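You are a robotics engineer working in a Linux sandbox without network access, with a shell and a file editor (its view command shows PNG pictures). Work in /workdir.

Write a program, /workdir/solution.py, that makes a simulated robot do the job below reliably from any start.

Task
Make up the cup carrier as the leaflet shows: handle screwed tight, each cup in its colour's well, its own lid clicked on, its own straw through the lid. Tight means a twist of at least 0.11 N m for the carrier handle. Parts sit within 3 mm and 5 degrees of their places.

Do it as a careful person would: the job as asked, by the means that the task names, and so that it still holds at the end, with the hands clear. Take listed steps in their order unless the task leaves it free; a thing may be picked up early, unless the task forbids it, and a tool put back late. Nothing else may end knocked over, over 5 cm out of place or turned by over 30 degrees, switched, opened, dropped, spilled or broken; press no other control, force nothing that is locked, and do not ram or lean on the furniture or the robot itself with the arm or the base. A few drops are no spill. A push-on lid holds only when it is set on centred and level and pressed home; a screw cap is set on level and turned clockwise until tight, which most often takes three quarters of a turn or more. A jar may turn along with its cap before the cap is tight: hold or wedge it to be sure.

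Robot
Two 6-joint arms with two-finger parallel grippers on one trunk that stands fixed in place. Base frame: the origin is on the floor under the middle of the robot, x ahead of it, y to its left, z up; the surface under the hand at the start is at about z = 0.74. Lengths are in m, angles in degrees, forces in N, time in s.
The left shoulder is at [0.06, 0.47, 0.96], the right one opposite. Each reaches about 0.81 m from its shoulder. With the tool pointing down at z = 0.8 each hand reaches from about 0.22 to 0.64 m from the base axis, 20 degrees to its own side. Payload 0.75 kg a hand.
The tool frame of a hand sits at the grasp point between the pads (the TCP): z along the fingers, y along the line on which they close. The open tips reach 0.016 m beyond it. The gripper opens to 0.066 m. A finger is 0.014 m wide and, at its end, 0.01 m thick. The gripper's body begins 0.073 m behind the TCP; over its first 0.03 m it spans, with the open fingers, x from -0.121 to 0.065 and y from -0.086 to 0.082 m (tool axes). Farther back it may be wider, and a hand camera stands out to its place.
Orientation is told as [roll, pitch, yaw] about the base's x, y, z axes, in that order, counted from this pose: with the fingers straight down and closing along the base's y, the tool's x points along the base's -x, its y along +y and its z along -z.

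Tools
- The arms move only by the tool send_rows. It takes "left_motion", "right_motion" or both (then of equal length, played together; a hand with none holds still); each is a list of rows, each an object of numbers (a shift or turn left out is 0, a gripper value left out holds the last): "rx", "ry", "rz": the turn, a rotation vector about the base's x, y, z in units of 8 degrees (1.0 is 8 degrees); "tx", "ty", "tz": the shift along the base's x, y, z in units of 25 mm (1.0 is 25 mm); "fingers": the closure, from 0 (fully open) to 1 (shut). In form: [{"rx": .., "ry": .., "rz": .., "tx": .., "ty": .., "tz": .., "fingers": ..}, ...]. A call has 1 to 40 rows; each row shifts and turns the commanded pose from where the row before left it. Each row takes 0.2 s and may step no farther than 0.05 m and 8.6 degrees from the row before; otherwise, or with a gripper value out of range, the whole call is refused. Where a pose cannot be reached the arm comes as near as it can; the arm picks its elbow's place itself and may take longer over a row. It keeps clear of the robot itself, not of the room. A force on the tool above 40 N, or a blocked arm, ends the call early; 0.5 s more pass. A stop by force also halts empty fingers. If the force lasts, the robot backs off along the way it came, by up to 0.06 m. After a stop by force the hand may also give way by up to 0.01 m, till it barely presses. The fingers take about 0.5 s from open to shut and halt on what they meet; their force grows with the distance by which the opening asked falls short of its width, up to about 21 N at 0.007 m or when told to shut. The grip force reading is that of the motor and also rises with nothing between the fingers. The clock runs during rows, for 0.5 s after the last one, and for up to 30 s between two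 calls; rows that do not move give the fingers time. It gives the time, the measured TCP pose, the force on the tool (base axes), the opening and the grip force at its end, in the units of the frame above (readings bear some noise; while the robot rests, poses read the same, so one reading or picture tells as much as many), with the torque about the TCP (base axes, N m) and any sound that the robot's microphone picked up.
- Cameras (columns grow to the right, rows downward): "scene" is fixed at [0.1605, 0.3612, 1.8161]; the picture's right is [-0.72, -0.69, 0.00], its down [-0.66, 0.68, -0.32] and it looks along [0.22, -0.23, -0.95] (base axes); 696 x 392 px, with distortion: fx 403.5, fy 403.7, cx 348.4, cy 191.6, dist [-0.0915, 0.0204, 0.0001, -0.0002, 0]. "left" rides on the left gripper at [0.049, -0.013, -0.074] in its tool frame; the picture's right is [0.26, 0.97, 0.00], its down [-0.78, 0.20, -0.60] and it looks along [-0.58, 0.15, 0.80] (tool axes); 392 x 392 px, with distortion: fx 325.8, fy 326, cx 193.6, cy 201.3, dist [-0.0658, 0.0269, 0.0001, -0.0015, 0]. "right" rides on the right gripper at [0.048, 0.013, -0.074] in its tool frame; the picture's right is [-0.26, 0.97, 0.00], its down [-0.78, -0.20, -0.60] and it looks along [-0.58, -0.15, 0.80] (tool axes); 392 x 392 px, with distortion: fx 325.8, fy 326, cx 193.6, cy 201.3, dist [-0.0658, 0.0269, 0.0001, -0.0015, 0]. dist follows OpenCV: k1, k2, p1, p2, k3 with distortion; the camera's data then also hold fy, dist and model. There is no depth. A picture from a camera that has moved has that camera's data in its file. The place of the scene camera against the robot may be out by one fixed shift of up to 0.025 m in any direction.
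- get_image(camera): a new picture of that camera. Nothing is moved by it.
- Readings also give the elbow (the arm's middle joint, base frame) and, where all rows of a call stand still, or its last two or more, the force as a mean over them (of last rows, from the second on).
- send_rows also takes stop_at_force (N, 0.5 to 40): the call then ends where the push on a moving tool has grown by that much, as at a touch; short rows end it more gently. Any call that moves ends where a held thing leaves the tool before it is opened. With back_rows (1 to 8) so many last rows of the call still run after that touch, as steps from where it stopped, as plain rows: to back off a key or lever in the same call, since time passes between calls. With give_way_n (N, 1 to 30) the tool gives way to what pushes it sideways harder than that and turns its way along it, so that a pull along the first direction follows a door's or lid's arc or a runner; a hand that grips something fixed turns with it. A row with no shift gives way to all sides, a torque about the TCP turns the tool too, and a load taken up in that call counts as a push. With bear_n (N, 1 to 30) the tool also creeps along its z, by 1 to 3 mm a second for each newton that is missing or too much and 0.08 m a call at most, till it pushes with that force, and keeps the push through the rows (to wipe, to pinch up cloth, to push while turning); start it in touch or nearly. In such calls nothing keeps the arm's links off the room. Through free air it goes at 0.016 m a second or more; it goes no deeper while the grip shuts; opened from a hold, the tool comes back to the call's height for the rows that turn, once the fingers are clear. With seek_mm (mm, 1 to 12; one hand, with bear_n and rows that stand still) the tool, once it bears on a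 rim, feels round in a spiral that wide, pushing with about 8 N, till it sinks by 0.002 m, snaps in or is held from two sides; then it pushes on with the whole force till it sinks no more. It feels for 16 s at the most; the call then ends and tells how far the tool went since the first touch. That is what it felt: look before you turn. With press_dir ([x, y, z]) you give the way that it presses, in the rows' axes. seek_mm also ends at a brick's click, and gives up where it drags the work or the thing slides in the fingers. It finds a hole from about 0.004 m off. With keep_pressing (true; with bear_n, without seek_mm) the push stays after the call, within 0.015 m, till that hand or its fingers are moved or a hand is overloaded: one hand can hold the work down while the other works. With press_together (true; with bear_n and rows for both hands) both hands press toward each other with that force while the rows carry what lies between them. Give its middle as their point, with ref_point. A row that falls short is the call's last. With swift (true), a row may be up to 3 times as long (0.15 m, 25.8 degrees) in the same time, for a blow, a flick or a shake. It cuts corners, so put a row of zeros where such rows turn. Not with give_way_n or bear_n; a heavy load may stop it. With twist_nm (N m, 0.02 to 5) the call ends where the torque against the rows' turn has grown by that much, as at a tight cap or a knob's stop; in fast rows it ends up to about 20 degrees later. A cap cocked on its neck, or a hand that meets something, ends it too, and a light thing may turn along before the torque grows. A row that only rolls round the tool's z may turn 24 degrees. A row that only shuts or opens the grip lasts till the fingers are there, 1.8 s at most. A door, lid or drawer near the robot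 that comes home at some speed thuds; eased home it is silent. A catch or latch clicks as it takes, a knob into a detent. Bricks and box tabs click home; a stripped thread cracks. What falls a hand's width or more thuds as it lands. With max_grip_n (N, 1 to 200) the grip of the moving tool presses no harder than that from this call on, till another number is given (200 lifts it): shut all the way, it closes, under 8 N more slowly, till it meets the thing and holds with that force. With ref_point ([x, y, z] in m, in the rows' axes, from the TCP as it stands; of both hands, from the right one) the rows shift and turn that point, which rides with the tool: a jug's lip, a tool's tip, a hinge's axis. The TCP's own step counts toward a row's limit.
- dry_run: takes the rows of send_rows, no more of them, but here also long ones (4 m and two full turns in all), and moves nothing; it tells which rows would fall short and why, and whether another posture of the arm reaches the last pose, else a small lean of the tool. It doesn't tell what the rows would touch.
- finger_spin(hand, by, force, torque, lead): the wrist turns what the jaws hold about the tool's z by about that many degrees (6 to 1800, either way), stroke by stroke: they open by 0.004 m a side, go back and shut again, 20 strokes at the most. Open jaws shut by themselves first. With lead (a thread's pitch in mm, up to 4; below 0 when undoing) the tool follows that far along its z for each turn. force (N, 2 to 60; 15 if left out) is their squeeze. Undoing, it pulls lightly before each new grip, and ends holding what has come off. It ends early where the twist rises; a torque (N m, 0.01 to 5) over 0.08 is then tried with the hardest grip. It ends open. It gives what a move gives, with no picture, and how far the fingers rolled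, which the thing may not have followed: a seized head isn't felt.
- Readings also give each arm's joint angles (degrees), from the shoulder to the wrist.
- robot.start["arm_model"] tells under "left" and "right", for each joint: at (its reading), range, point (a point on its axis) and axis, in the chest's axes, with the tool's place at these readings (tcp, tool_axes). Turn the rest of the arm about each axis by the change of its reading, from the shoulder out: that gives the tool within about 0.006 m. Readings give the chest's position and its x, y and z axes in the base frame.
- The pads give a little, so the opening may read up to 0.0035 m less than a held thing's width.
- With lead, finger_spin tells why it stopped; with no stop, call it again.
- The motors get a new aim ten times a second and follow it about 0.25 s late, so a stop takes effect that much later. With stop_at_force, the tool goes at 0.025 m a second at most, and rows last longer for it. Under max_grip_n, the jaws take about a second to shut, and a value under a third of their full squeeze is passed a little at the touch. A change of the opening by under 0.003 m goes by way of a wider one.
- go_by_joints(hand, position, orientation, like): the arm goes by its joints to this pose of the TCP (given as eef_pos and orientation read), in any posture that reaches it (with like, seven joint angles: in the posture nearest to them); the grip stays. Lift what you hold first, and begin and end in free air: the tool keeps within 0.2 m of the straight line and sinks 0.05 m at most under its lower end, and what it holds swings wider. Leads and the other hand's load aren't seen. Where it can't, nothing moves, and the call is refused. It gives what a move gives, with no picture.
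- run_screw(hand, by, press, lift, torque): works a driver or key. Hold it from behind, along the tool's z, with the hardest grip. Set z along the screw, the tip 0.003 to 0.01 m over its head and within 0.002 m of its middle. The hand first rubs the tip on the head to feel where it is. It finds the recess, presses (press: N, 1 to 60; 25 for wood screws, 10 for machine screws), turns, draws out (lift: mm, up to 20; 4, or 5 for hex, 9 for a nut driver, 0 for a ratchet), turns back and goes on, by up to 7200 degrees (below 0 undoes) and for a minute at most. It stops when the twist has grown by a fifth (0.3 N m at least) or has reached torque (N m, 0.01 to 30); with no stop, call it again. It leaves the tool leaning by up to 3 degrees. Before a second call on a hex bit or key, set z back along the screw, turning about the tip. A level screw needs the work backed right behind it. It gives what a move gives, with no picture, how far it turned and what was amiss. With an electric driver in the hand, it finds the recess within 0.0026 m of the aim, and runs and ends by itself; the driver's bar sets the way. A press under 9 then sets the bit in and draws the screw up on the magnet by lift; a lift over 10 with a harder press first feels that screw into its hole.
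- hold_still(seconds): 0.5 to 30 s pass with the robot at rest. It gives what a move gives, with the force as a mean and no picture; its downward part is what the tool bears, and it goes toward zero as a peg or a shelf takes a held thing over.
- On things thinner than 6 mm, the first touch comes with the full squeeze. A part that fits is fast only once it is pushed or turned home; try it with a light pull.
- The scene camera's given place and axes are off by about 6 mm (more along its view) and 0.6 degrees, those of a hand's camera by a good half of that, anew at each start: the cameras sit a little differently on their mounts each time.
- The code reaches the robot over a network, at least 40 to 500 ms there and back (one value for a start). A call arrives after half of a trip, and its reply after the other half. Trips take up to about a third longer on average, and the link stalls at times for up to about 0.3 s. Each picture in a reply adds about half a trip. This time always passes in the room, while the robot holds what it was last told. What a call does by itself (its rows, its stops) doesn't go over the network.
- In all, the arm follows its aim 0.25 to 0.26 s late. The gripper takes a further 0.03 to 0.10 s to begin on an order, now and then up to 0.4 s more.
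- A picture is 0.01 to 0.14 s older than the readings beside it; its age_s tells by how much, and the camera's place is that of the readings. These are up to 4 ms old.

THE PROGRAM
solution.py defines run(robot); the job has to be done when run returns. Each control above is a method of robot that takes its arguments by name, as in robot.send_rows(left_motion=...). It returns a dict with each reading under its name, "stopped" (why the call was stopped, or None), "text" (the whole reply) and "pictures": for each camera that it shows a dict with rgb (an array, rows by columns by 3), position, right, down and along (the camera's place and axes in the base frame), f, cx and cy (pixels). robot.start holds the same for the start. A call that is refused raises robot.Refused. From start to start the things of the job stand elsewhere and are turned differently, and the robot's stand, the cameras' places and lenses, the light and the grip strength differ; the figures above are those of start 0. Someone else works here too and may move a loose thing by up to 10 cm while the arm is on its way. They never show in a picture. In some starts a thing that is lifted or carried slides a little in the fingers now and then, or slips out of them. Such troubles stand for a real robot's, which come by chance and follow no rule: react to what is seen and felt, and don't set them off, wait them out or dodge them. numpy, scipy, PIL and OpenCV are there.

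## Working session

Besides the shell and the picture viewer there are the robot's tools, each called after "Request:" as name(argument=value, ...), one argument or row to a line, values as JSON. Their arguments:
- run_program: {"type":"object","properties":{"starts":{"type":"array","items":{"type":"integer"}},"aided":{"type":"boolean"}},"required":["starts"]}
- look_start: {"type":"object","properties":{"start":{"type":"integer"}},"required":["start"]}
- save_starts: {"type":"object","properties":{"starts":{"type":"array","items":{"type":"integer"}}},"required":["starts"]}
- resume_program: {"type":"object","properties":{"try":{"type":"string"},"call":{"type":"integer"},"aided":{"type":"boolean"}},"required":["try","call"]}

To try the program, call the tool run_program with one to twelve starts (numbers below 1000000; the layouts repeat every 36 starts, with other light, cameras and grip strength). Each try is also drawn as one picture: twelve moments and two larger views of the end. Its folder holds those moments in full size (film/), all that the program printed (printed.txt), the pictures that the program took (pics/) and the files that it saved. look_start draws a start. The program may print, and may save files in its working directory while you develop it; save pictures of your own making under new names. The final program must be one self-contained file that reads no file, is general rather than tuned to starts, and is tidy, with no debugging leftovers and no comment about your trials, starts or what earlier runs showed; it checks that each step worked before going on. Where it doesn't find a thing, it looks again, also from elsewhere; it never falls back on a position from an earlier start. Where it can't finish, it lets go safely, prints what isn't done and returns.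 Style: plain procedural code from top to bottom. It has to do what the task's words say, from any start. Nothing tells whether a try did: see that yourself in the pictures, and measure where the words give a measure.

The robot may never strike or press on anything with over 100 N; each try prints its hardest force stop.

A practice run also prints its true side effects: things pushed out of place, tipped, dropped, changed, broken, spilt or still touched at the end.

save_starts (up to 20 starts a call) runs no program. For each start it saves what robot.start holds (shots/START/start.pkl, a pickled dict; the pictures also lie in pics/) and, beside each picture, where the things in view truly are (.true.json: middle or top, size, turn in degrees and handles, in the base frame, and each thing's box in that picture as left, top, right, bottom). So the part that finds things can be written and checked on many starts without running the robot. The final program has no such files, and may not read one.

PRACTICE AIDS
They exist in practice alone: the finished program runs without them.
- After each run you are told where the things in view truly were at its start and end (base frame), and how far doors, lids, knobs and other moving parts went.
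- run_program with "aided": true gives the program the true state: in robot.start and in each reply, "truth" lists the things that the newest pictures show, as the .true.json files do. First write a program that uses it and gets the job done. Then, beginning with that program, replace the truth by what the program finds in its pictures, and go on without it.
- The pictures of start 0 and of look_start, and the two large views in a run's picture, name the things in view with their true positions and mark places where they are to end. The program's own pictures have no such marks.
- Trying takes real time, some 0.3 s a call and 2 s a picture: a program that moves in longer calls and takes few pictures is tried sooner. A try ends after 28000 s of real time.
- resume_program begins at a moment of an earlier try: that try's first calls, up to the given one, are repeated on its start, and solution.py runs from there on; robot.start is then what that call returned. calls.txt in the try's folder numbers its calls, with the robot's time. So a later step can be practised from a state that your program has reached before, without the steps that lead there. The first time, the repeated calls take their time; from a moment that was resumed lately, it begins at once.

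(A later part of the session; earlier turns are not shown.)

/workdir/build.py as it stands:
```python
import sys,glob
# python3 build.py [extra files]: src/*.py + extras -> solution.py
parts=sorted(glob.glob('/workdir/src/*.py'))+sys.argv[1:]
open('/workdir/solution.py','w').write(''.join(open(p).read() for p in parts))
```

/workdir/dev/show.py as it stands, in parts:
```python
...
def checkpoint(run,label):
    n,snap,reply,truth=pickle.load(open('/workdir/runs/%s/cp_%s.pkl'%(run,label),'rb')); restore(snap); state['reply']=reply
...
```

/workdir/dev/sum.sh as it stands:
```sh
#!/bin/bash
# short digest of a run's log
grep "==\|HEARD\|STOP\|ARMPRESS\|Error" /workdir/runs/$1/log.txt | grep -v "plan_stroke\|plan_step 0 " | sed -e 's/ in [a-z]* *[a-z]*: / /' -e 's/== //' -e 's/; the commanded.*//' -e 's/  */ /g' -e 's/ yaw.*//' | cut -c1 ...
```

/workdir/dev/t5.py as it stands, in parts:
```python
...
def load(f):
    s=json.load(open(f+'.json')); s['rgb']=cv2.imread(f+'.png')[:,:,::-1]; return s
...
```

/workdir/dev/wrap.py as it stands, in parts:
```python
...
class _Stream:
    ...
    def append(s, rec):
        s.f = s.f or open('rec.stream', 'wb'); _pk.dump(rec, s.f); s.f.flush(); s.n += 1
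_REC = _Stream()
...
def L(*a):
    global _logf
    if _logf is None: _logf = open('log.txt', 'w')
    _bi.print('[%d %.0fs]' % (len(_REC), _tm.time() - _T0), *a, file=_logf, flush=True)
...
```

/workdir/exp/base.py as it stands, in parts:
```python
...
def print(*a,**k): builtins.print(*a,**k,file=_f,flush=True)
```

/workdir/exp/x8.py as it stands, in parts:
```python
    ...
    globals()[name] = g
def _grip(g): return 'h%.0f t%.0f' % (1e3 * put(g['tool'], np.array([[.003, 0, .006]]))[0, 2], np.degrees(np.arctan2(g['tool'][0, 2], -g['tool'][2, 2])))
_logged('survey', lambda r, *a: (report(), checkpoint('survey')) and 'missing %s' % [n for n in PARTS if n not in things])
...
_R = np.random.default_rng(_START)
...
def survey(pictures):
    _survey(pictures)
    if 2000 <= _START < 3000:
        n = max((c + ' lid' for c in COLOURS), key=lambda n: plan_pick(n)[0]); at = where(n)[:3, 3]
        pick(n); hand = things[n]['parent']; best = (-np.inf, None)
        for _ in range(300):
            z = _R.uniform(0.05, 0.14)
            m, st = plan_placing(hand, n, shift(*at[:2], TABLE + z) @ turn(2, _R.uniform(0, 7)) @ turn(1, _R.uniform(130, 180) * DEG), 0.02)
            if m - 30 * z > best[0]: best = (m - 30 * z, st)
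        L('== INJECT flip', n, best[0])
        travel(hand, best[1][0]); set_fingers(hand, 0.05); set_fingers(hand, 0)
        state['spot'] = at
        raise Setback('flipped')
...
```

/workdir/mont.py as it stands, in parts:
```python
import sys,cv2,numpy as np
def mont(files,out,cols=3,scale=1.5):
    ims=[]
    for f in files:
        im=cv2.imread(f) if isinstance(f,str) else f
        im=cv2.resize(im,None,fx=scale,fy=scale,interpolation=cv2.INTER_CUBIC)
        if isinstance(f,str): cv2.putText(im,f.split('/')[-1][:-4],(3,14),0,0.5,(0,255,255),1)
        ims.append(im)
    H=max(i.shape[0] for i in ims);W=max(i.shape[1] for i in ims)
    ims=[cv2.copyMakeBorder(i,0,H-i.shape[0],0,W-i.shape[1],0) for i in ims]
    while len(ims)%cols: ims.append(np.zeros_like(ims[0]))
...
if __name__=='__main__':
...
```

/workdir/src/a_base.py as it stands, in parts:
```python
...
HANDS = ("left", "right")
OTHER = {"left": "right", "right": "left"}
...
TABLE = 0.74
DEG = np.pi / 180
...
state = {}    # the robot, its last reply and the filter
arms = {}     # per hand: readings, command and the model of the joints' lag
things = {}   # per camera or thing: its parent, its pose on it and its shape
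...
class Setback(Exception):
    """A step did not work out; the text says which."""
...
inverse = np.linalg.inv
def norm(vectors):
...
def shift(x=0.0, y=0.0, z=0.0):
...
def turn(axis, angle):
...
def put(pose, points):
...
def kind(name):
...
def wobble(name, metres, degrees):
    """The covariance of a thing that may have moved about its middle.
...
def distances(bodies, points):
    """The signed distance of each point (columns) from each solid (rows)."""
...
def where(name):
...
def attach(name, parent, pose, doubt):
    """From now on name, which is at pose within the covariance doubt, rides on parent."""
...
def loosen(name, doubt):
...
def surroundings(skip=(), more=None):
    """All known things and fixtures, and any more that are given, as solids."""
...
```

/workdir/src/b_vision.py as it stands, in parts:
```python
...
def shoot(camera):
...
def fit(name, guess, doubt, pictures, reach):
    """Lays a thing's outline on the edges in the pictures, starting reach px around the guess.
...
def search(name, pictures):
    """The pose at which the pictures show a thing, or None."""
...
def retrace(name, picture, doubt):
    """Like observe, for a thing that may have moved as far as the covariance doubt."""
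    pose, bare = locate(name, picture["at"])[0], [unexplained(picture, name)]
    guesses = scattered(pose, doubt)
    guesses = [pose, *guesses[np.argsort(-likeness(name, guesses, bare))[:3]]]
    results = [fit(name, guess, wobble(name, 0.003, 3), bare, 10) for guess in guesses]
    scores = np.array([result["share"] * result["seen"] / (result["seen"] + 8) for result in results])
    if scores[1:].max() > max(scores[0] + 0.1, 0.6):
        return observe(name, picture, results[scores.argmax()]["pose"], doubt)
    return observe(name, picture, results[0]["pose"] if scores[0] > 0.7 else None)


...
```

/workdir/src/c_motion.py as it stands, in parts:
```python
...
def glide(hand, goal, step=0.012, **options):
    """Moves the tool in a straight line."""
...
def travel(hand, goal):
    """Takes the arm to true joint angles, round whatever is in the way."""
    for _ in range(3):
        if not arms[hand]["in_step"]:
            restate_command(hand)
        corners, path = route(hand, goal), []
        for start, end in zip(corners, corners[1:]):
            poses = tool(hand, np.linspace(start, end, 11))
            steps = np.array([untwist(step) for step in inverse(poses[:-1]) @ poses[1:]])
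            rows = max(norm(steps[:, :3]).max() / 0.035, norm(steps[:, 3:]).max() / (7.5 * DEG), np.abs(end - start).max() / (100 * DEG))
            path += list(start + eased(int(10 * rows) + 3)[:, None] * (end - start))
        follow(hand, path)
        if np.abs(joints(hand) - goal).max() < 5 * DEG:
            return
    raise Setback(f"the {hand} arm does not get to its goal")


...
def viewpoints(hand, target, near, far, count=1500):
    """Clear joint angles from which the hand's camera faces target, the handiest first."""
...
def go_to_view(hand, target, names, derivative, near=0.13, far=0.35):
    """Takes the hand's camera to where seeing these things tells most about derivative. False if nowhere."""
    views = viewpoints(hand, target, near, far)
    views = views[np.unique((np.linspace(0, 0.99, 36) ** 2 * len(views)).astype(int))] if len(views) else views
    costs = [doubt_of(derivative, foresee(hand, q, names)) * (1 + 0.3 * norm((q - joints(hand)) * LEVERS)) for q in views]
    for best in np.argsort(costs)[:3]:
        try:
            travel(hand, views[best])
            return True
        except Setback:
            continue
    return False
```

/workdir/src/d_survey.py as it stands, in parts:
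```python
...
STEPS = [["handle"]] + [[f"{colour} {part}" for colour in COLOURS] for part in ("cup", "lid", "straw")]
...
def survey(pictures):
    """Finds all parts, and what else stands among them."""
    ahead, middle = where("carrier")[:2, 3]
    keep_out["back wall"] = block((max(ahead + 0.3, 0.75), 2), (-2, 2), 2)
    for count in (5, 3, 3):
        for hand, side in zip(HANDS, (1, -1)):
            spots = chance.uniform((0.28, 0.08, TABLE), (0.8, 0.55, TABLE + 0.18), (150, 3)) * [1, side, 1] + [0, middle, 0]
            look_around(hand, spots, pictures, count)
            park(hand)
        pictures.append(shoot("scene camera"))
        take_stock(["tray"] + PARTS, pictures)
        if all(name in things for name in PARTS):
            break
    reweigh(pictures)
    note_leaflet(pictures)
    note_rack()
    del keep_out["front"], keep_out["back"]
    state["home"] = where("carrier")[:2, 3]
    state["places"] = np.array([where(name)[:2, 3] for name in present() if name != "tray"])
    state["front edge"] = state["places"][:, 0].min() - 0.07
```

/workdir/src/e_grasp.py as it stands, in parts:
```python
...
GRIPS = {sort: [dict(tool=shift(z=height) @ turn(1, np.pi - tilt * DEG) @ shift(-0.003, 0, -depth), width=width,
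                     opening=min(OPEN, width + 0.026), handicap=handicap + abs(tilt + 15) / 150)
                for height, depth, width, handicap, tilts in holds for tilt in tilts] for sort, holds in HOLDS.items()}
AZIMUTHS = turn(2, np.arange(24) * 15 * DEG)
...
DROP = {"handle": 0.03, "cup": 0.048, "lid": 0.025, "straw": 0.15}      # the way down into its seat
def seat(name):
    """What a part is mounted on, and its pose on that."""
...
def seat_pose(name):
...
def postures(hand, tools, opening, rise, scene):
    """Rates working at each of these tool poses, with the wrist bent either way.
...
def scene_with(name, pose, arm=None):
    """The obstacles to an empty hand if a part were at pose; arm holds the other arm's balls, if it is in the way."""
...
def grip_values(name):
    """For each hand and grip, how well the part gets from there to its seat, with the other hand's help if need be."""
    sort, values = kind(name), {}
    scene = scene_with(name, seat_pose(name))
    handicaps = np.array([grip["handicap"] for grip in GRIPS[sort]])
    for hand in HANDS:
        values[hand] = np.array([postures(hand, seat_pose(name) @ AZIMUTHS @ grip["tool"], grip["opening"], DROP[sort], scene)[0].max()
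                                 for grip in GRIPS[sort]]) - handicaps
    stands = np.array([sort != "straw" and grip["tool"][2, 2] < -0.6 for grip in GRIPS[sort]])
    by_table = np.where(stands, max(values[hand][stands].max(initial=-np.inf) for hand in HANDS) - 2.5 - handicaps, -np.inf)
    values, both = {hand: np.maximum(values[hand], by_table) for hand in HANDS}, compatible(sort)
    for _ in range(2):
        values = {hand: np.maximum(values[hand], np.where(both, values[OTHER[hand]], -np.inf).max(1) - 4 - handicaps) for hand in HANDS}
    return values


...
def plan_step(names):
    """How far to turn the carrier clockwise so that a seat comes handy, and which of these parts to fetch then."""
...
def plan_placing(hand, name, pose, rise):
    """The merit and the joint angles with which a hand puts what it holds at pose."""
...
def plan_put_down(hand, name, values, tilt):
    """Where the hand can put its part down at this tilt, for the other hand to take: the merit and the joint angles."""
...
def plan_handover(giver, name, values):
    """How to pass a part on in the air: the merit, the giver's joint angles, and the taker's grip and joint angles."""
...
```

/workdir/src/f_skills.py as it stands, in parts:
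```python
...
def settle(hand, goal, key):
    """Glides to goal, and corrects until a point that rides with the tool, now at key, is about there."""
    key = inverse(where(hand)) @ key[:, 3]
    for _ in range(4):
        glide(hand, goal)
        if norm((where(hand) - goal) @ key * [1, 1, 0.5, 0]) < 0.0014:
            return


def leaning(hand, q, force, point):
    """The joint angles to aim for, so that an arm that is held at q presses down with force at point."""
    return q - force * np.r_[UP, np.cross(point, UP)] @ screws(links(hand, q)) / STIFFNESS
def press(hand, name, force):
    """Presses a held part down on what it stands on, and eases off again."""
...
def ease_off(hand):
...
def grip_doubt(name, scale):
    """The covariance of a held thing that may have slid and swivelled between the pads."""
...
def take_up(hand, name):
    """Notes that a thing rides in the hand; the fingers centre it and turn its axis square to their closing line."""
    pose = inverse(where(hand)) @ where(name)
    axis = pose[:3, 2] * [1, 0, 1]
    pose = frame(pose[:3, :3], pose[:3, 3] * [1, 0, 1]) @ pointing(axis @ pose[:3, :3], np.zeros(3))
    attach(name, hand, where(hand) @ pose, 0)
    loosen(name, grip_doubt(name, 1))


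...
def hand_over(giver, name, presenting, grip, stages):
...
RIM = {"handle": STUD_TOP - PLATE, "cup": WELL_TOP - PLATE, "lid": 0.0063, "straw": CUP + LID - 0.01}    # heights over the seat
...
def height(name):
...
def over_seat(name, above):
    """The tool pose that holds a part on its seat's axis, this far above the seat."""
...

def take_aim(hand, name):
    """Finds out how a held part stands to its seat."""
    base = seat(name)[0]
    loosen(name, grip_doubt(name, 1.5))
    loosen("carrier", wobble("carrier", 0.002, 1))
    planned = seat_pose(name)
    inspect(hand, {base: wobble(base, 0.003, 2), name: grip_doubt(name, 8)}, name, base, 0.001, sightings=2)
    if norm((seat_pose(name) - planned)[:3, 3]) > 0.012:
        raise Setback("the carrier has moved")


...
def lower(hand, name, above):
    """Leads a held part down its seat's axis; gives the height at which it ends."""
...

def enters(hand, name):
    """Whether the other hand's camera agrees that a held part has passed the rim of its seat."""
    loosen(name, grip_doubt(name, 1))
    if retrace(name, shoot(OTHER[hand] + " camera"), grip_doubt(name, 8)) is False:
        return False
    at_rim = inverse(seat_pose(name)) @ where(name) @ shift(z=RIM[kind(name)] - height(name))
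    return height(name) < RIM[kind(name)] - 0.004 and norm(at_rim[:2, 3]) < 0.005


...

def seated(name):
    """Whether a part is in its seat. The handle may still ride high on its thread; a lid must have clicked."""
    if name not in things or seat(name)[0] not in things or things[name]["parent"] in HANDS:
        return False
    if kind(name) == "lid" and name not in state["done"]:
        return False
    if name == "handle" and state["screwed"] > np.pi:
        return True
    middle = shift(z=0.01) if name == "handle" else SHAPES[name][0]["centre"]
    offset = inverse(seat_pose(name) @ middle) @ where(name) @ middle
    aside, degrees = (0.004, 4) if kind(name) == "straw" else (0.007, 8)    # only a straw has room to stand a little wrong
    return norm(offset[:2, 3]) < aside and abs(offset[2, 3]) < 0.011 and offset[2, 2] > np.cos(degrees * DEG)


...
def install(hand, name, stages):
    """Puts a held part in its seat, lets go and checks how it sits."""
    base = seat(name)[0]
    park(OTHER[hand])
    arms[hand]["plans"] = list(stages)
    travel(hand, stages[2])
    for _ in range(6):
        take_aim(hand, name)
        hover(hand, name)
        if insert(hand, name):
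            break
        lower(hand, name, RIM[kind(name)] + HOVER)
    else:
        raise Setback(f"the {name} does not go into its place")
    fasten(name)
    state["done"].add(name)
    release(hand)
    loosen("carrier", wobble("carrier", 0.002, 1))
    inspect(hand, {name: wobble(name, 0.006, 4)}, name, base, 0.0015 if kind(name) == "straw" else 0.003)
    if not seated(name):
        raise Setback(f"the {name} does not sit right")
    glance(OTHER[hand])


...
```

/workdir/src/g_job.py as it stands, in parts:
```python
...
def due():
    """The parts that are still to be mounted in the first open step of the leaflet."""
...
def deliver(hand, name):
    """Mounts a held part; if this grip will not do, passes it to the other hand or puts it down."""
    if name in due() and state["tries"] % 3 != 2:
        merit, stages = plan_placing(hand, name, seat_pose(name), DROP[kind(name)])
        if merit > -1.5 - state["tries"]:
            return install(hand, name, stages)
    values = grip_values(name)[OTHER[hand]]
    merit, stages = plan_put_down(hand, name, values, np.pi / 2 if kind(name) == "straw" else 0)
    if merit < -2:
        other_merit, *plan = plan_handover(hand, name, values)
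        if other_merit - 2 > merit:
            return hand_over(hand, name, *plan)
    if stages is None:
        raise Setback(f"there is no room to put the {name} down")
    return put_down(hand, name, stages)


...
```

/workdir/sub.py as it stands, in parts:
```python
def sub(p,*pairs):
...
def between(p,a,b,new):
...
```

```bash
cd /workdir; awk -F'[][ ]' '$2>=172 && $2<=252' runs/030_start80/log.txt | grep "handle\|HEARD\|fingers\|STOP\|move right" | sed -e 's/dq \[[^]]*\]//' -e 's/  */ /g' | cut -c1-140 | awk '/move right/ && $5>12 {next} 1' | head -70; grep -A3 "STOP.*held thing" runs/027_start54/log.txt | head -0; dev/sum.sh 027_start54 130 | head -8
```

```text
[174 939s] obs left handle False 0.13/55 [ 403. -108.4 852. ] err [-76. 54.6 90. ] tilt 0.8/88 yaw 67.0 age 0
[174 940s] obs left handle False 0.35/61 [ 403. -108.4 852. ] err [-76. 54.6 90. ] tilt 0.8/88 yaw 67.0 age 0
[174 940s] obs right handle True 0.78/31 [ 401.6 -109.3 851.9] err [-77.4 53.7 89.9] tilt 4.1/88 yaw 67.0 age 0
[174 940s] obs right handle False 0.06/71 [ 401.6 -109.3 851.9] err [-77.4 53.7 89.9] tilt 4.1/88 yaw 67.0 age 0
[174 940s] obs scene handle False 0.06/20 [ 401.6 -109.3 851.9] err [-77.4 53.7 89.9] tilt 4.1/88 yaw 67.0 age 0
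[174 969s] handle None [ 482.1 -167.1 764.7] err [ 3.1 -4.1 2.7] tilt 87.9/88 yaw 67.0 age 0
[174 972s] == plan_step 0 handle
[175 983s] fingers 0.055999999999999994 right gap 56.0 grip 0.1 F [0.4, -1.2, 0.4] T [0.02, -0.07, 0.01]
[177 992s] obs right handle True 0.92/74 [ 481.4 -166.1 764.1] err [ 2.4 -3.1 2.1] tilt 87.9/88 yaw 67.0 age 0
[178 993s] move right 5 err [-0.18 0.72 1.87] q [ 17. 46. 76. -142. -55. 17.] F [0.6, -1.1, 0.3]
[179 996s] obs right handle True 0.99/91 [ 481.3 -166.6 764.5] err [ 2.3 -3.6 2.5] tilt 87.7/88 yaw 67.0 age 0
[180 997s] STOP stopped in row 7 (right hand): the force on the tool passed its limit at 40 N (the readings are from after the stop); the co
[192 1046s] move right 4 err [-0.38 2.1 2.38] q [ 11. -20. 121. 27. 53. -128.] F [2.0, -0.2, 0.8]
[195 1055s] obs left handle True 0.60/45 [ 482.1 -167.1 765.2] err [ 3.1 -4.1 3.2] tilt 88.3/88 yaw 67.0 age 0
[195 1055s] obs left handle True 0.92/26 [ 481.8 -167. 764.9] err [ 2.8 -4. 2.9] tilt 87.8/88 yaw 67.0 age 0
[195 1055s] obs right handle True 0.79/56 [ 481.4 -166.9 764.6] err [ 2.4 -3.9 2.6] tilt 87.6/88 yaw 67.0 age 0
[195 1055s] obs right handle True 0.75/24 [ 481.4 -167. 764.6] err [ 2.4 -4. 2.6] tilt 87.6/88 yaw 67.0 age 0
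[195 1055s] obs scene handle True 0.77/25 [ 481.5 -167. 764.6] err [ 2.5 -4. 2.6] tilt 87.6/88 yaw 67.0 age 0
[195 1057s] handle None [ 481.4 -167.2 764.8] err [ 2.4 -4.2 2.8] tilt 87.6/88 yaw 67.0 age 0
[195 1059s] == plan_step 0 handle
[196 1064s] fingers 0.055999999999999994 right gap 56.2 grip 0.0 F [1.1, -0.5, 0.4] T [0.1, 0.06, -0.02]
[198 1070s] obs right handle True 0.83/71 [ 482.6 -162.8 758.7] err [ 3.6 0.2 -3.3] tilt 85.5/88 yaw 67.0 age 0
[199 1072s] move right 6 err [ 0.06 0.47 -0.05] q [17. 45. 79. 40. 50. 14.] F [5.2, 1.2, -2.2]
[200 1075s] obs right handle True 0.88/93 [ 486.5 -160.3 751.3] err [ 7.5 2.7 -10.7] tilt 79.3/88 yaw 67.0 age 0
[201 1077s] move right 4 err [ 7.52 -6.89 15.44] q [19. 44. 83. 41. 39. 15.] F [-7.6, -6.9, 19.3]
[202 1080s] move right 3 err [ 7.45 -6.87 15.51] q [19. 44. 83. 40. 39. 16.] F [-12.5, -8.4, 19.3]
[203 1082s] move right 3 err [ 7.45 -6.81 15.37] q [19. 44. 83. 40. 38. 16.] F [-6.2, -7.9, 18.8]
[204 1084s] move right 3 err [ 7.55 -6.68 15.32] q [19. 44. 83. 40. 38. 16.] F [-6.9, -8.1, 18.6]
[205 1086s] fingers 0 right gap 0.0 grip 23.3 F [-6.6, -3.7, 14.6] T [0.15, -0.16, -0.1]
[205 1086s] == SETBACK in close_on the right hand did not get hold of the handle
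[206 1088s] fingers 0.055999999999999994 right gap 55.6 grip 0.1 F [-3.1, -0.9, 0.4] T [0.05, 0.06, -0.01]
[207 1091s] move right 8 err [-0.47 1.44 0.08] q [16. 33. 89. 39. 42. 15.] F [2.1, 0.6, -1.5]
[219 1136s] move right 8 err [ 0.62 0.32 -2.19] q [ 16. 22. 66. 14. 98. -111.] F [-1.4, -0.1, -1.5]
[222 1146s] obs left handle False 0.26/35 [ 486.5 -160.3 751.4] err [-1.5 -7.3 -9.6] tilt 79.3/89 yaw 71.0 age 0
[222 1146s] obs left handle False 0.26/31 [ 486.5 -160.3 751.4] err [-1.5 -7.3 -9.6] tilt 79.3/89 yaw 71.0 age 0
[222 1146s] obs right handle True 0.91/19 [ 491.4 -161.3 752.5] err [ 3.4 -8.3 -8.5] tilt 78.2/89 yaw 71.0 age 0
[222 1147s] obs right handle False 0.36/62 [ 491.4 -161.3 752.5] err [ 3.4 -8.3 -8.5] tilt 78.2/89 yaw 71.0 age 0
[222 1147s] obs scene handle False 0.41/26 [ 491.4 -161.3 752.5] err [ 3.4 -8.3 -8.5] tilt 78.2/89 yaw 71.0 age 0
[222 1218s] handle None [ 491. -156.5 761.5] err [ 3. -3.5 0.5] tilt 86.8/89 yaw 71.0 age 0
[222 1219s] == plan_step 0 handle
[223 1233s] fingers 0.055999999999999994 right gap 55.6 grip 0.0 F [1.4, -0.8, 0.0] T [0.03, 0.01, 0.01]
[225 1241s] obs right handle True 0.82/87 [ 490.9 -156.9 763.6] err [ 2.9 -3.9 2.6] tilt 87.9/89 yaw 71.0 age 0
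[226 1244s] move right 5 err [ 0.72 1.34 -0.23] q [ 22. 43. 81. 30. 40. -158.] F [2.0, 0.7, -1.8]
[227 1245s] move right 1 err [1.48 0.71 2.62] q [ 22. 42. 81. 30. 39. -158.] F [2.9, 0.2, -0.7]
[228 1246s] move right 1 err [-0.77 0.71 0.3 ] q [ 22. 42. 82. 30. 39. -159.] F [5.9, 1.9, -1.9]
[229 1247s] obs right handle True 0.92/97 [ 490.7 -157. 764.1] err [ 2.7 -4. 3.1] tilt 88.0/89 yaw 71.0 age 0
[230 1250s] move right 4 err [ 2.03 0.1 13.11] q [ 23. 46. 78. 31. 38. -158.] F [-12.8, -7.1, 15.1]
[231 1253s] move right 2 err [ 2.09 0.09 13.27] q [ 23. 46. 78. 30. 39. -157.] F [-15.6, -8.1, 12.7]
[232 1255s] move right 2 err [ 2.43 0.06 13.15] q [ 23. 46. 78. 31. 39. -157.] F [-5.3, -3.6, 14.1]
[233 1258s] move right 2 err [ 2.15 0.07 13.27] q [ 23. 46. 78. 31. 38. -157.] F [1.3, -0.9, 12.4]
[234 1260s] fingers 0 right gap 28.7 grip 32.3 F [-3.0, -2.3, 8.3] T [-0.11, 0.05, 0.08]
[234 1260s] == close_on right handle h182 t-90 gap 28.7 q [ 23. 46. 78. 31. 38. -158.]
[235 1261s] STOP stopped in row 4 (right hand): the held thing left the tool; the commanded pose is now the measured one
[236 1262s] fingers 0.055999999999999994 right gap 56.1 grip 0.1 F [-2.4, -1.9, 1.9] T [0.0, -0.07, -0.07]
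[237 1264s] move right 8 err [-3.65 -1.07 -8.97] q [ 20. 34. 85. 29. 43. -158.] F [-2.0, -0.2, -0.9]
[248 1308s] move right 12 err [ 2.13 1.07 -5.76] q [ -2. 44. 39. 66. 87. 105.] F [19.4, -0.9, 2.9]
[251 1418s] handle None [ 495.6 -150.1 764.9] err [ 1.6 -7.1 3.9] tilt 88.9/89 yaw 71.0 age 0
[251 1421s] == SETBACK in plan_step no hand can take the handle to its place
[57 224s] survey missing []
[64 266s] close_on left handle h181 t-60 gap 29.0 q [-65. 49. 56. 48. 23. 124.]
[65 269s] STOP stopped in row 7 (left hand): the held thing left the tool
[65 269s] SETBACK in pick the left arm was stopped: stopped in row 7 (left hand): the held thing left the tool
[80 318s] look_again missing [] done 0
[87 339s] close_on left handle h181 t-60 gap 28.8 q [-65. 48. 58. 49. 22. 123.]
[101 403s] hover handle [-0.8 0.7 38.1] tilt 0.3 q [-14. 22. 100. -65. 71. -63.]
[102 406s] lower 5.5: 6.9 handle [-0.4 -0.2 20.4] tilt 0.1
```

```bash
cd /workdir; cat > /tmp/e2.py <<'E'
import sys; sys.path.insert(0,'/workdir')
from sub import *
sub('src/b_vision.py','''    results = [fit(name, guess, wobble(name, 0.003, 3), bare, 10) for guess in guesses]''',
'''    if name == "handle" and things[name]["parent"] in HANDS:    # the knob alone does not tell how far it has swivelled
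        pads = where(things[name]["parent"])
        guesses += list(pads @ turn(1, np.array([-7, -3.5, 3.5, 7]) * DEG) @ inverse(pads) @ pose)
    results = [fit(name, guess, wobble(name, 0.003, 3), bare, 10) for guess in guesses]''')
sub('src/c_motion.py','''    views = viewpoints(hand, target, near, far)
''','''    views = viewpoints(hand, target, near, far)
    if len(views) < 15:
        views = np.vstack([viewpoints(hand, target, near, far, 4000), viewpoints(hand, target, far, far + 0.12, 500)])
''')
sub('src/d_survey.py','''    state["home"] = where("carrier")[:2, 3]
''','''    state["home"], state["spot"] = where("carrier")[:2, 3], where("carrier")[:3, 3]
''')
sub('src/e_grasp.py','''sort != "straw" and grip["tool"]''','''sort in ("cup", "lid") and grip["tool"]''')
sub('src/f_skills.py','''        glide(hand, goal)
        if norm((where(hand) - goal) @ key * [1, 1, 0.5, 0]) < 0.0014:
            return
''','''        glide(hand, goal)
        miss = norm((where(hand) - goal) @ key * [1, 1, 0.5, 0])
        if miss < 0.0014:
            return
        if miss > 0.006 and attempt:
            raise Setback(f"something is in the way of the {hand} hand")
''','''    for _ in range(4):
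        glide''','''    for attempt in range(4):
        glide''',
'''    attach(name, hand, where(hand) @ pose, 0)
''','''    attach(name, hand, where(hand) @ pose, 0)
    arms[hand]["attempts"] = 0
''',
'''def take_aim(hand, name):
    """Finds out how a held part stands to its seat."""
    base = seat(name)[0]
    loosen(name, grip_doubt(name, 1.5))''','''def take_aim(hand, name, slip):
    """Finds out how a held part, which may have slipped a little, stands to its seat."""
    base = seat(name)[0]
    loosen(name, grip_doubt(name, slip))''',
'''    for _ in range(2):
        settle(hand, over_seat''','''    for _ in range(3):
        settle(hand, over_seat''',
'''    for _ in range(6):
        take_aim(hand, name)''','''    for attempt in range(6):
        take_aim(hand, name, 0.7 if attempt else 1.5)''',
'''    arms[hand]["plans"] = list(stages)
''','''    arms[hand].update(plans=list(stages), attempts=arms[hand]["attempts"] + 1)
''')
between('src/f_skills.py','def enters(hand, name):','def seated(name):','''def threaded(hand, name):
    """Whether the other hand's camera agrees that a held straw has gone into the lid's hole; it slides easily in the fingers."""
    loosen(name, grip_doubt(name, 1))
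    if retrace(name, shoot(OTHER[hand] + " camera"), grip_doubt(name, 8)) is False:
        return False
    at_rim = inverse(seat_pose(name)) @ where(name) @ shift(z=RIM["straw"] - height(name))
    return height(name) < RIM["straw"] - 0.004 and norm(at_rim[:2, 3]) < 0.005


def insert(hand, name):
    """Lowers a part that is lined up into its seat. False if it does not get there."""
    sort = kind(name)
    if sort == "lid":
        state["clicked"] = False
        if any(lower(hand, name, above) < 0.0045 for above in (0.001, -0.001)):
            press(hand, name, 18)
        return state["clicked"]
    if not any(lower(hand, name, RIM[sort] - depth) < RIM[sort] - 0.0045 for depth in (0.009, 0.012)):
        return False
    if sort == "handle":
        press(hand, name, 6)
        return True
    if sort == "cup":
        lower(hand, name, 0)
        ease_off(hand)
        return height(name) < 0.012
    if not threaded(hand, name):
        return False
    settle(hand, over_seat(name, 0.002), where(name))    # a straw stays as slanted as it is let go
    return threaded(hand, name)


''')
between('src/g_job.py','    if name in due() and state["tries"] % 3 != 2:','    if stages is None:','''    if name in due() and arms[hand]["attempts"] < 3:
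        merit, stages = plan_placing(hand, name, seat_pose(name), DROP[kind(name)])
        if merit > -1.5 - state["tries"]:
            return install(hand, name, stages)
    state["tries"] += 1
    values = grip_values(name)[OTHER[hand]]
    merit, stages = plan_put_down(hand, name, values, np.pi / 2 if kind(name) == "straw" else 0)
    merit -= 20 * (name == "handle")    # it topples easily
    if merit < -2:
        other_merit, *plan = plan_handover(hand, name, values)
        if other_merit - 2 > merit:
            return hand_over(hand, name, *plan)
''')
E
cat sub.py; python3 /tmp/e2.py; python3 build.py; grep -n "def insert" -A3 src/f_skills.py; grep -n "def seated" src/f_skills.py; grep -n "def deliver" -A20 src/g_job.py; cat dev/t38.py
```

```text
def sub(p,*pairs):
    p='/workdir/'+p; s=open(p).read()
    for a,b in zip(pairs[::2],pairs[1::2]):
        assert a in s,(p,a); s=s.replace(a,b)
    open(p,'w').write(s)
def between(p,a,b,new):
    p='/workdir/'+p; s=open(p).read(); i=s.index(a); j=s.index(b,i) if b else len(s)
    open(p,'w').write(s[:i]+new+s[j:])
210:def insert(hand, name):
211-    """Lowers a part that is lined up into its seat. False if it does not get there."""
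212-    sort = kind(name)
213-    if sort == "lid":
233:def seated(name):
68:def deliver(hand, name):
69-    """Mounts a held part; if this grip will not do, passes it to the other hand or puts it down."""
70-    if name in due() and arms[hand]["attempts"] < 3:
71-        merit, stages = plan_placing(hand, name, seat_pose(name), DROP[kind(name)])
72-        if merit > -1.5 - state["tries"]:
73-            return install(hand, name, stages)
74-    state["tries"] += 1
75-    values = grip_values(name)[OTHER[hand]]
76-    merit, stages = plan_put_down(hand, name, values, np.pi / 2 if kind(name) == "straw" else 0)
77-    merit -= 20 * (name == "handle")    # it topples easily
78-    if merit < -2:
79-        other_merit, *plan = plan_handover(hand, name, values)
80-        if other_merit - 2 > merit:
81-            return hand_over(hand, name, *plan)
82-    if stages is None:
83-        raise Setback(f"there is no room to put the {name} down")
84-    return put_down(hand, name, stages)
85-
86-
87-def work():
88-    """Takes the next step. False if none is left."""
from lay import *
for n in map(int,sys.argv[1:]) if sys.argv[1:] else range(36):
    T=setup(n); c=where('carrier')[:3,3]; b=[t['centre'][0] for t in T if 'board' in t['name']]
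    s='%2d car %s boardx %s |'%(n,c[:2].round(2),np.round(np.mean(b),2) if b else '?')
    for name in PARTS:
        if name in things:
            v=grip_values(name)
            try:
                ang,_=plan_step([name]); things["carrier"]["base"]=things["carrier"]["base"]@turn(2,-ang); v=grip_values(name); s+=" <%d>"%round(ang/DEG) if ang else ""; m,hand,grip,q=plan_pick(name); i=[g is grip for g in GRIPS[kind(name)]].index(True)
                s+=' %s%s%d/%d(%.1f)'%(kind(name)[0],hand[0].upper(),height_of(grip),tilt_of(grip),v[hand][i])
            except Setback: s+=' %s XXX(%.1f)'%(kind(name)[0],max(x.max() for x in v.values()))
        else: s+=' %s?'%kind(name)[0]
        attach(name,seat(name)[0],seat_pose(name),0)
        if name=='handle':
            try: state["tight"]=True; hand,grip,q,a=plan_stroke(300*DEG); s+=' [%s t%d %d]'%(hand[0],tilt_of(grip),round(a/DEG))
            except Setback: s+=' [XXX]'
    print(s,flush=True)
```

```bash
cd /workdir; cat > dev/t53.py <<'E'
import re,glob,numpy as np
for f in sorted(glob.glob('/workdir/runs/0[23][0789]_*/log.txt')):
    if '020' in f: continue
    ls=open(f).read().split('\n')
    for i,l in enumerate(ls):
        m=re.search(r'move (\w+) (\d+) err \[([^\]]*)\]',l)
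        if m and int(m[2])<=3:
            e=np.array(m[3].split(),float)
            if np.linalg.norm(e*[1,1,.5])>4.5 and 'lower' not in ls[i+1] and 'easing' not in ls[i+1] and 'move' in ls[i-1]: print(f[14:28],l[:60], '|', ls[i+1][:60])
E
python3 dev/t53.py | head -20; cd dev; (python3 t38.py $(seq 0 17) > /tmp/p1.txt 2>&1 &) ; python3 t38.py $(seq 18 35) > /tmp/p2.txt 2>&1; sleep 5; cat /tmp/p1.txt /tmp/p2.txt | cut -c1-230
```

```text
030_start77/lo [118 658s]   move right 3 err [ -3.62   0.76 -17.51] dq [ 0. | [119 659s]   move right 3 err [ -0.33  -1.67 -17.27] dq [-0.
030_start77/lo [119 659s]   move right 3 err [ -0.33  -1.67 -17.27] dq [-0. | [120 661s]   move right 3 err [ -2.4   -0.61 -17.72] dq [ 0.
030_start77/lo [120 661s]   move right 3 err [ -2.4   -0.61 -17.72] dq [ 0. | [121 662s]     obs left  carrier True 0.97/248 [478.6 135.2 
030_start77/lo [123 666s]   move right 3 err [ -3.9    0.47 -18.52] dq [ 0. | [124 668s]   move right 3 err [ -0.49  -2.11 -16.84] dq [-0.
030_start77/lo [124 668s]   move right 3 err [ -0.49  -2.11 -16.84] dq [-0. | [125 670s]   move right 3 err [ -0.6   -1.39 -15.67] dq [-0.
030_start77/lo [125 670s]   move right 3 err [ -0.6   -1.39 -15.67] dq [-0. | [126 671s]     obs left  carrier True 0.97/226 [477.9 132.4 
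030_start77/lo [137 722s]   move right 3 err [ -1.61  -1.93 -20.85] dq [-0. | [138 724s]   move right 3 err [ -2.43  -1.22 -19.64] dq [ 0.
030_start77/lo [138 724s]   move right 3 err [ -2.43  -1.22 -19.64] dq [ 0. | [139 725s]   move right 3 err [ -1.18  -1.73 -18.18] dq [-0.
030_start77/lo [139 725s]   move right 3 err [ -1.18  -1.73 -18.18] dq [-0. | [140 727s]     obs left  carrier True 0.94/233 [469.7 121.4 
030_start77/lo [152 768s]   move right 3 err [ -0.47  -1.42 -14.  ] dq [-0. | [153 769s]   move right 2 err [ -0.74  -1.24 -13.52] dq [-0.
030_start77/lo [153 769s]   move right 2 err [ -0.74  -1.24 -13.52] dq [-0. | [154 771s]   move right 2 err [ -0.72  -1.41 -12.58] dq [-0.
030_start77/lo [154 771s]   move right 2 err [ -0.72  -1.41 -12.58] dq [-0. | [155 773s]     obs left  carrier True 0.99/284 [467.3 121.3 
030_start77/lo [157 778s]   move right 3 err [ -0.17  -0.68 -15.97] dq [-0. | [158 780s]   move right 3 err [ -0.75  -1.11 -16.88] dq [-0.
030_start77/lo [158 780s]   move right 3 err [ -0.75  -1.11 -16.88] dq [-0. | [159 781s]   move right 3 err [ -0.83  -1.12 -16.25] dq [-0.
030_start77/lo [159 781s]   move right 3 err [ -0.83  -1.12 -16.25] dq [-0. | [160 782s]     obs left  carrier True 0.97/279 [463.1 117.3 
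030_start80/lo [202 1080s]   move right 3 err [ 7.45 -6.87 15.51] dq [-1.09 | [203 1082s]   move right 3 err [ 7.45 -6.81 15.37] dq [-1.05
030_start80/lo [203 1082s]   move right 3 err [ 7.45 -6.81 15.37] dq [-1.05 | [204 1084s]   move right 3 err [ 7.55 -6.68 15.32] dq [-0.99
030_start80/lo [204 1084s]   move right 3 err [ 7.55 -6.68 15.32] dq [-0.99 | [205 1086s]   fingers 0 right gap 0.0 grip 23.3 F [-6.6, -3.
030_start80/lo [231 1253s]   move right 2 err [ 2.09  0.09 13.27] dq [-0.13 | [232 1255s]   move right 2 err [ 2.43  0.06 13.15] dq [-0.22
030_start80/lo [232 1255s]   move right 2 err [ 2.43  0.06 13.15] dq [-0.22 | [233 1258s]   move right 2 err [ 2.15  0.07 13.27] dq [-0.18
Still running in the background as job /tmp/bash_jobs.1000/de592b315171 (pid 1642).
```

```bash
cd /workdir; cat dev/pack.py; cat > /tmp/e3.py <<'E'
import sys; sys.path.insert(0,'/workdir')
from sub import *
sub('dev/wrap.py','''        s.f = s.f or open('rec.stream', 'wb'); _pk''','''        if s.f is None or s.f.tell() > 30e6: s.f = open('rec%04d.stream' % s.n, 'wb')
        _pk''')
between('exp/x8.py','        for _ in range(300):','        L(\'== INJECT flip\'','''        for _ in range(400):
            z = _R.uniform(0.08, 0.25); p = where('carrier')[:2, 3] + _R.normal(size=2) * [0.05, 0.2]
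            m, st = plan_placing(hand, n, shift(*p, TABLE + z) @ turn(2, _R.uniform(0, 7)) @ turn(1, _R.uniform(125, 180) * DEG), 0.02)
            if distances(surroundings([n]), np.array([[*p, TABLE + 0.02]])).min() > 0.06 and p[0] > state['front edge'] + 0.1 and m - 30 * z > best[0]: best, at = (m - 30 * z, st), np.r_[p, TABLE]
''')
E
python3 /tmp/e3.py; cat >> dev/show.py <<'E'
def records(run):
    import glob
    out=[]
    for f in sorted(glob.glob('/workdir/runs/%s/rec*.stream'%run)):
        with open(f,'rb') as h:
            try:
                while 1: out.append(pickle.load(h))
            except EOFError: pass
    return out or pickle.load(open('/workdir/runs/%s/rec.pkl'%run,'rb'))
load_rec=records
E
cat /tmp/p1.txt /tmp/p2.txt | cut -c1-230
```

```text
import glob,pickle,os
for f in glob.glob('/workdir/runs/*/rec.stream'):
    R=[]; s=open(f,'rb')
    while True:
        try: R.append(pickle.load(s))
        except Exception: break
    pickle.dump(R,open(f[:-6]+'pkl','wb')); os.remove(f)
 0 car [0.38 0.13] boardx 0.42 | hR181/-60(1.0) [l t0 270] cL110/-30(1.2) cL110/-15(1.3) cL110/-15(1.2) lL24/-20(1.1) lR24/-30(0.9) <120> lR24/-30(0.9) <80> sR160/-45(1.3) <120> sR160/-45(1.3) sL160/-45(1.3)
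 1 car [ 0.44 -0.01] boardx 0.48 | hR180/-30(1.4) [r t30 105] cL110/-15(1.4) <40> cL110/-30(1.2) <160> cL88/90(-0.0) <120> lL24/-20(1.1) lR24/-20(1.1) <120> lR24/-20(1.1) <120> sR160/-30(1.4) <120> sR160/-30(1.4) <120> sR160/-30(1
 2 car [0.47 0.04] boardx 0.53 | hR181/-45(1.2) [l t30 90] cL110/-30(1.3) cL111/-45(1.1) c XXX(-inf) lL24/-20(1.1) lR24/-20(1.0) <80> lR24/-30(1.0) s? s? s?
 3 car [0.36 0.14] boardx 0.43 | hL180/-15(1.5) [l t0 270] cL110/0(1.2) cL110/-15(1.4) cL110/-15(1.4) lL24/-30(1.0) <160> lR24/-30(1.0) lL24/20(1.0) sL160/-60(1.2) sR160/-45(1.3) sL160/-45(1.3)
 4 car [0.41 0.11] boardx 0.42 | hR181/45(0.9) [l t0 285] cL110/-15(1.4) cL110/-30(1.2) cL110/-30(1.0) lL24/-20(1.1) lR24/-30(1.0) <120> lR24/-30(1.0) <80> sR160/-45(1.3) <120> sR160/-45(1.3) sL160/-45(1.3)
 5 car [0.49 0.13] boardx 0.46 | hR181/-60(0.2) [l t30 135] <40> cL88/90(-0.4) cL110/-15(1.3) cL110/-15(1.4) <40> lL24/-20(1.1) <120> lR24/-40(0.3) lL24/-40(0.6) sL160/-75(1.1) sR160/-60(1.0) sL160/-45(1.1)
 6 car [ 0.49 -0.01] boardx 0.48 | hR181/-45(1.3) [l t45 90] cL110/-30(1.3) cL111/-45(0.6) <200> cL110/-30(1.3) <120> lL24/-30(1.0) lR24/-20(1.0) <120> lR24/-30(1.0) <160> sR160/-30(1.4) <120> sR160/-30(1.4) sR160/-60(0.8)
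 7 car [0.37 0.08] boardx 0.37 | hR181/-45(1.3) [l t0 270] cL110/15(1.2) cL110/-30(1.3) cL111/-45(0.8) lL22/0(1.2) lR24/-20(1.1) <80> lR24/-20(1.1) <120> sR160/-30(1.4) <120> sR160/-30(1.4) sL160/45(1.1)
 8 car [0.43 0.07] boardx 0.48 | hR181/-45(1.3) [l t30 120] cL110/-15(1.4) cL110/-30(1.2) cL111/-45(0.8) lL22/0(1.2) lR24/-30(1.0) <80> lR24/-30(1.0) <120> sR160/-45(1.3) <120> sR160/-45(1.3) <120> sR160/-45(1.3)
 9 car [ 0.46 -0.02] boardx 0.48 | hR181/-45(1.3) [r t30 90] cL88/90(0.0) <80> cL110/-30(1.3) <120> cL110/-30(1.3) <120> lL24/-20(1.1) lR24/-20(1.1) <120> lR24/-20(1.1) <120> sR160/-30(1.4) <120> sR160/-30(1.4) <120> sR160/-30(1.4
10 car [0.53 0.08] boardx 0.51 | hR181/-60(0.4) [l t30 120] cL110/-30(1.3) cL110/-30(1.1) <120> cL111/-45(1.1) <160> lL24/-20(1.1) lR24/50(-0.2) <200> lR24/40(0.5) <120> sR160/-60(1.2) <120> sR160/-60(1.2) <80> sR160/-60(1.1)
11 car [0.48 0.24] boardx 0.48 | hL181/-45(1.3) [l t0 270] cL110/-30(1.2) cL110/-15(1.3) cL110/0(1.0) lL24/-20(1.1) lL24/-30(1.0) lR22/-10(-1.5) sL160/-45(1.3) sL160/45(1.1) sL160/-45(1.2)
12 car [0.43 0.23] boardx 0.48 | hL180/-15(1.5) [l t0 270] cL111/45(0.9) cL110/-15(1.3) cL110/-15(1.4) lL22/0(1.2) lR24/50(-0.5) lR22/0(-1.4) sL160/-45(1.3) sL160/45(1.1) sL160/-30(1.4)
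13 car [0.44 0.09] boardx 0.48 | hR181/-60(1.1) [l t0 285] cL110/15(1.2) cL87/60(0.7) c XXX(0.5) lL22/0(1.2) lR24/-20(0.7) <120> lR24/-30(1.0) <80> sR160/-45(1.3) <120> sR160/-45(1.3) <120> sR160/-45(1.3)
14 car [0.59 0.03] boardx 0.53 | hR181/-60(0.3) [l t45 60] <240> cL111/-45(1.1) <120> cL111/-45(1.1) <120> cL111/-45(1.1) <120> lL24/30(0.8) lR24/40(0.3) <160> lR24/40(0.5) <120> sR160/-60(1.1) <120> sR160/-60(1.1) <80> sR160/-60(
15 car [0.44 0.17] boardx 0.42 | hL180/-30(1.4) [l t0 270] cL110/-30(1.3) cL111/-45(1.1) cL111/-45(0.8) lL24/-20(1.1) lR24/50(0.2) <120> lR24/-40(0.1) sL160/-45(1.1) sL160/45(1.1) sL160/-30(1.4)
18 car [0.44 0.19] boardx 0.42 | hL181/-60(1.2) [l t0 255] cL111/-45(1.1) cL26/-120(-5.6) cL110/0(1.1) lL24/-20(1.1) lR24/50(-0.1) lL24/-30(1.0) sL160/-45(1.3) sL160/-45(1.3) sL160/-60(1.2)
19 car [0.44 0.01] boardx 0.48 | hR181/-45(1.3) [l t30 105] cL110/-15(1.4) cL26/-120(-4.3) <200> cL110/-15(1.4) <80> lL24/-20(1.1) lR24/-30(1.0) <160> lR24/-20(1.1) <120> sR160/-30(1.4) <120> sR160/-30(1.4) <120> sR160/-30(1.4)
20 car [0.48 0.1 ] boardx 0.48 | hR181/-60(0.6) [l t30 120] cL110/-15(1.4) cL111/-45(0.9) cL111/-45(0.6) lL22/0(1.2) lR24/-40(0.8) <120> lR24/-40(0.8) <120> sR160/-45(1.2) <120> sR160/-45(1.2) sL160/-60(1.2)
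21 car [ 0.51 -0.03] boardx 0.48 | hR181/-45(1.3) [r t30 90] cL110/-30(1.2) <80> cL110/-30(1.2) <120> cL110/-30(1.2) <120> lL24/-30(1.0) lR24/-30(1.0) <160> lR24/-20(1.1) <120> sR160/-30(1.4) <120> sR160/-30(1.4) <40> sR160/-45(1.
22 car [0.45 0.02] boardx 0.43 | hR181/-45(1.3) [l t30 90] cL110/-30(1.3) cL111/-45(1.0) <160> cL110/-30(1.3) lR24/30(0.8) <160> lR24/-20(1.1) l? sR160/-45(1.3) sR160/-30(1.4) <80> sR160/-45(1.3)
23 car [ 0.46 -0.02] boardx 0.47 | hR181/-45(1.3) [r t30 90] cL110/30(1.1) <80> cL110/-30(1.3) cL26/-120(-4.4) lL24/-40(0.8) lR24/-20(1.1) lR24/-20(1.1) <120> sR160/-30(1.4) <120> sR160/-30(1.4) <120> sR160/-30(1.4)
24 car [0.49 0.09] boardx 0.47 | hR181/-60(0.7) [l t30 105] cL110/-15(1.3) cL111/-45(1.0) <200> cL110/-15(1.4) <80> lL24/-20(1.1) <80> lR24/-40(0.7) <120> lR24/-40(0.7) <120> sR160/-45(1.2) <120> sR160/-45(1.2) <120> sR160/-45(1.2
25 car [0.45 0.19] boardx 0.42 | hL180/-15(1.5) [l t0 270] cL110/15(1.2) cL110/-30(1.3) cL110/-30(1.1) lL24/-20(1.1) lL24/-20(1.1) lL24/-40(0.8) sL160/-45(1.3) sL160/45(1.1) sL160/-45(1.3)
26 car [0.36 0.12] boardx 0.42 | hR181/-45(1.2) [l t0 300] cL110/-15(1.4) cL110/-30(1.2) cL110/-15(1.4) lL24/-20(1.1) lR24/-30(1.0) <120> lR24/-30(1.0) <80> sR160/-45(1.3) sL160/-60(1.2) sL160/-45(1.3)
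27 car [0.41 0.12] boardx 0.48 | hR181/-60(0.9) [l t0 285] cL110/-15(1.4) cL110/-30(1.2) cL110/-30(1.1) lL24/-20(1.1) lR24/-30(0.9) <120> lR24/-30(0.9) <80> sR160/-45(1.2) <120> sR160/-45(1.2) sL160/-45(1.3)
28 car [0.47 0.05] boardx ? | hR181/-45(1.1) [l t30 105] cL110/-15(1.3) cL111/-45(1.0) <200> cL110/-15(1.4) <80> lL24/-20(1.1) lR24/50(0.2) <200> lR24/-30(1.0) <80> sR160/-45(1.3) <120> sR160/-45(1.3) <120> sR160/-45(1.3)
29 car [0.5  0.19] boardx 0.48 | hR181/-75(-4.5) [l t0 270] cL110/-30(1.2) cL87/75(0.3) cL111/-45(0.4) lL24/-20(1.1) lL24/-20(1.1) lL24/-40(0.6) sL160/-60(1.2) sL160/60(1.0) sL160/-60(1.2)
30 car [0.45 0.07] boardx 0.47 | hR181/-45(1.1) [l t30 120] cL110/-15(1.4) cL111/-45(1.0) cL111/-45(0.9) lL24/-20(1.1) lR24/-30(1.0) <120> lR24/-30(1.0) <120> sR160/-45(1.3) <120> sR160/-45(1.3) <120> sR160/-45(1.3)
31 car [0.43 0.02] boardx 0.43 | hR181/-45(1.3) [l t30 135] cL110/-30(1.2) cL110/-30(1.1) <200> cL110/-15(1.4) <80> lL24/-20(1.1) lR24/30(0.9) <160> lR24/-20(1.1) <120> sR160/-30(1.4) <120> sR160/-30(1.4) <120> sR160/-30(1.4)
32 car [ 0.48 -0.01] boardx 0.48 | hR181/75(0.8) [l t45 90] cL110/-30(1.3) cL87/-75(-0.3) <160> cL110/-30(1.2) <120> lL24/-30(1.0) lR24/30(0.8) <160> lR24/-20(1.0) <160> sR160/-30(1.4) <120> sR160/-30(1.4) sR160/-60(0.8)
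33 car [0.45 0.13] boardx 0.48 | hL181/-75(1.0) [l t0 270] cL87/60(0.7) cL110/-30(1.2) cL111/-45(0.5) lL24/-20(1.1) lR24/-40(0.6) <120> lR24/-40(0.6) <120> sR160/-60(1.2) sL160/60(1.0) sL160/-45(1.3)
```

```bash
cd /workdir/dev; cat > t54.py <<'E'
from show import *
def g(grip): return 'h%.0f t%.0f' % (1e3 * put(grip['tool'], np.array([[.003, 0, .006]]))[0, 2], np.degrees(np.arctan2(grip['tool'][0, 2], -grip['tool'][2, 2])))
for run in sys.argv[1:]:
    checkpoint(run,'survey'); state['tight']=True
    attach('handle','carrier',seat_pose('handle'),0)
    for n in STEPS[1]:
        if where(n)[2,2]>0.9: attach(n,'carrier',seat_pose(n),0)
    for n in STEPS[1]:
        if things[n]['parent']: continue
        T=where(n); print(run,n,T[:3,3],T[:3,2])
        sc=scene_with(n,T)
        for hand in HANDS:
            print(' ',hand,[(g(gr),round(float(m),1)) for gr in GRIPS['cup'] if (m:=postures(hand,T@AZIMUTHS@gr['tool'],gr['opening'],.03,sc)[0].max())>-np.inf])
        try: print(plan_step([n]))
        except Setback as e: print(e)
E
python3 t54.py 029_start74 028_start38 029_start85 028_start49
```

```text
029_start74 blue cup [0.728 0.365 0.766] [0.992 0.115 0.051]
  left [('h10 t140', 0.5)]
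  right []
(np.float64(2.0943951023931953), 'blue cup')
028_start38 blue cup [0.731 0.362 0.76 ] [0.992 0.113 0.052]
  left [('h10 t140', 0.5)]
  right []
(np.float64(2.0943951023931953), 'blue cup')
029_start85 green cup [0.454 0.472 0.761] [-0.373  0.927  0.039]
  left [('h88 t-90', 1.4), ('h87 t-75', 1.4), ('h87 t-60', 1.3), ('h87 t60', 1.2), ('h87 t75', 1.4), ('h88 t90', 1.4), ('h26 t-120', 1.4), ('h25 t-90', 1.5), ('h25 t90', 1.5), ('h26 t120', 1.4), ('h10 t140', 1.0)]
  right []
(0, 'green cup')
028_start49 green cup [0.457 0.471 0.762] [-0.37   0.928  0.043]
  left [('h88 t-90', 1.5), ('h87 t-75', 1.4), ('h87 t-60', 1.4), ('h87 t60', -0.3), ('h87 t75', 1.4), ('h88 t90', 1.5), ('h26 t-120', 1.4), ('h25 t-90', 1.4), ('h25 t90', 1.5), ('h26 t120', 1.4), ('h10 t140', 1.0)]
  right []
(np.float64(1.3962634015954636), 'green cup')
```

```bash
cd /workdir/dev; cat > t55.py <<'E'
from show import *
for run in sys.argv[1:]:
    checkpoint(run,'survey'); state['tight']=True
    attach('handle','carrier',seat_pose('handle'),0)
    for n in STEPS[1]:
        if where(n)[2,2]>0.9: attach(n,'carrier',seat_pose(n),0)
    n='blue cup'; T=where(n); sc=scene_with(n,T)
    for h,d in ((.012,.008),(.02,.006)):
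        print(h,[(t,round(float(postures('left',T@AZIMUTHS@shift(z=h)@turn(1,np.pi-t*DEG)@shift(-.003,0,-d),.066,.03,sc)[0].max()),1)) for t in list(range(120,170,5))+list(range(-160,-119,10))])
E
python3 t55.py 029_start74 028_start38; cat /tmp/p1.txt /tmp/p2.txt | grep "^16\|^17\|^34\|^35" | cut -c1-200
```

```text
0.012 [(120, 0.1), (125, 0.4), (130, 0.3), (135, 0.5), (140, 0.5), (145, 0.6), (150, 0.1), (155, -inf), (160, -inf), (165, -inf), (-160, -inf), (-150, -inf), (-140, -inf), (-130, 0.4), (-120, -1.2)]
0.02 [(120, -inf), (125, 0.2), (130, 0.3), (135, 0.3), (140, 0.4), (145, 0.4), (150, -0.1), (155, -inf), (160, -inf), (165, -inf), (-160, -inf), (-150, -inf), (-140, -inf), (-130, 0.2), (-120, -inf)]
0.012 [(120, -0.1), (125, 0.2), (130, 0.2), (135, 0.4), (140, 0.5), (145, 0.3), (150, -inf), (155, -inf), (160, -inf), (165, -inf), (-160, -inf), (-150, -inf), (-140, -inf), (-130, 0.3), (-120, -inf)]
0.02 [(120, -inf), (125, -0.0), (130, 0.1), (135, 0.2), (140, 0.3), (145, -0.1), (150, -inf), (155, -inf), (160, -inf), (165, -inf), (-160, -inf), (-150, -inf), (-140, -inf), (-130, 0.1), (-120, -inf)]
16 car [ 0.45 -0.02] boardx 0.47 | hR180/-30(1.4) [r t30 105] cL110/-15(1.4) <40> cL111/-45(1.1) <160> cL110/-30(1.3) <120> lL24/-20(1.1) lR24/-20(1.1) <80> lR24/-30(1.0) sR160/-75(0.5) sR160/-30(1.4)
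34 car [ 0.49 -0.01] boardx 0.47 | hR181/-45(1.3) [l t45 90] <120> cL110/-30(1.3) <120> cL87/-60(0.8) <120> cL110/-30(1.3) <120> lL24/-30(1.0) lR24/-20(0.9) <160> lR24/-20(1.1) <120> sR160/-30(1.4) <1
```

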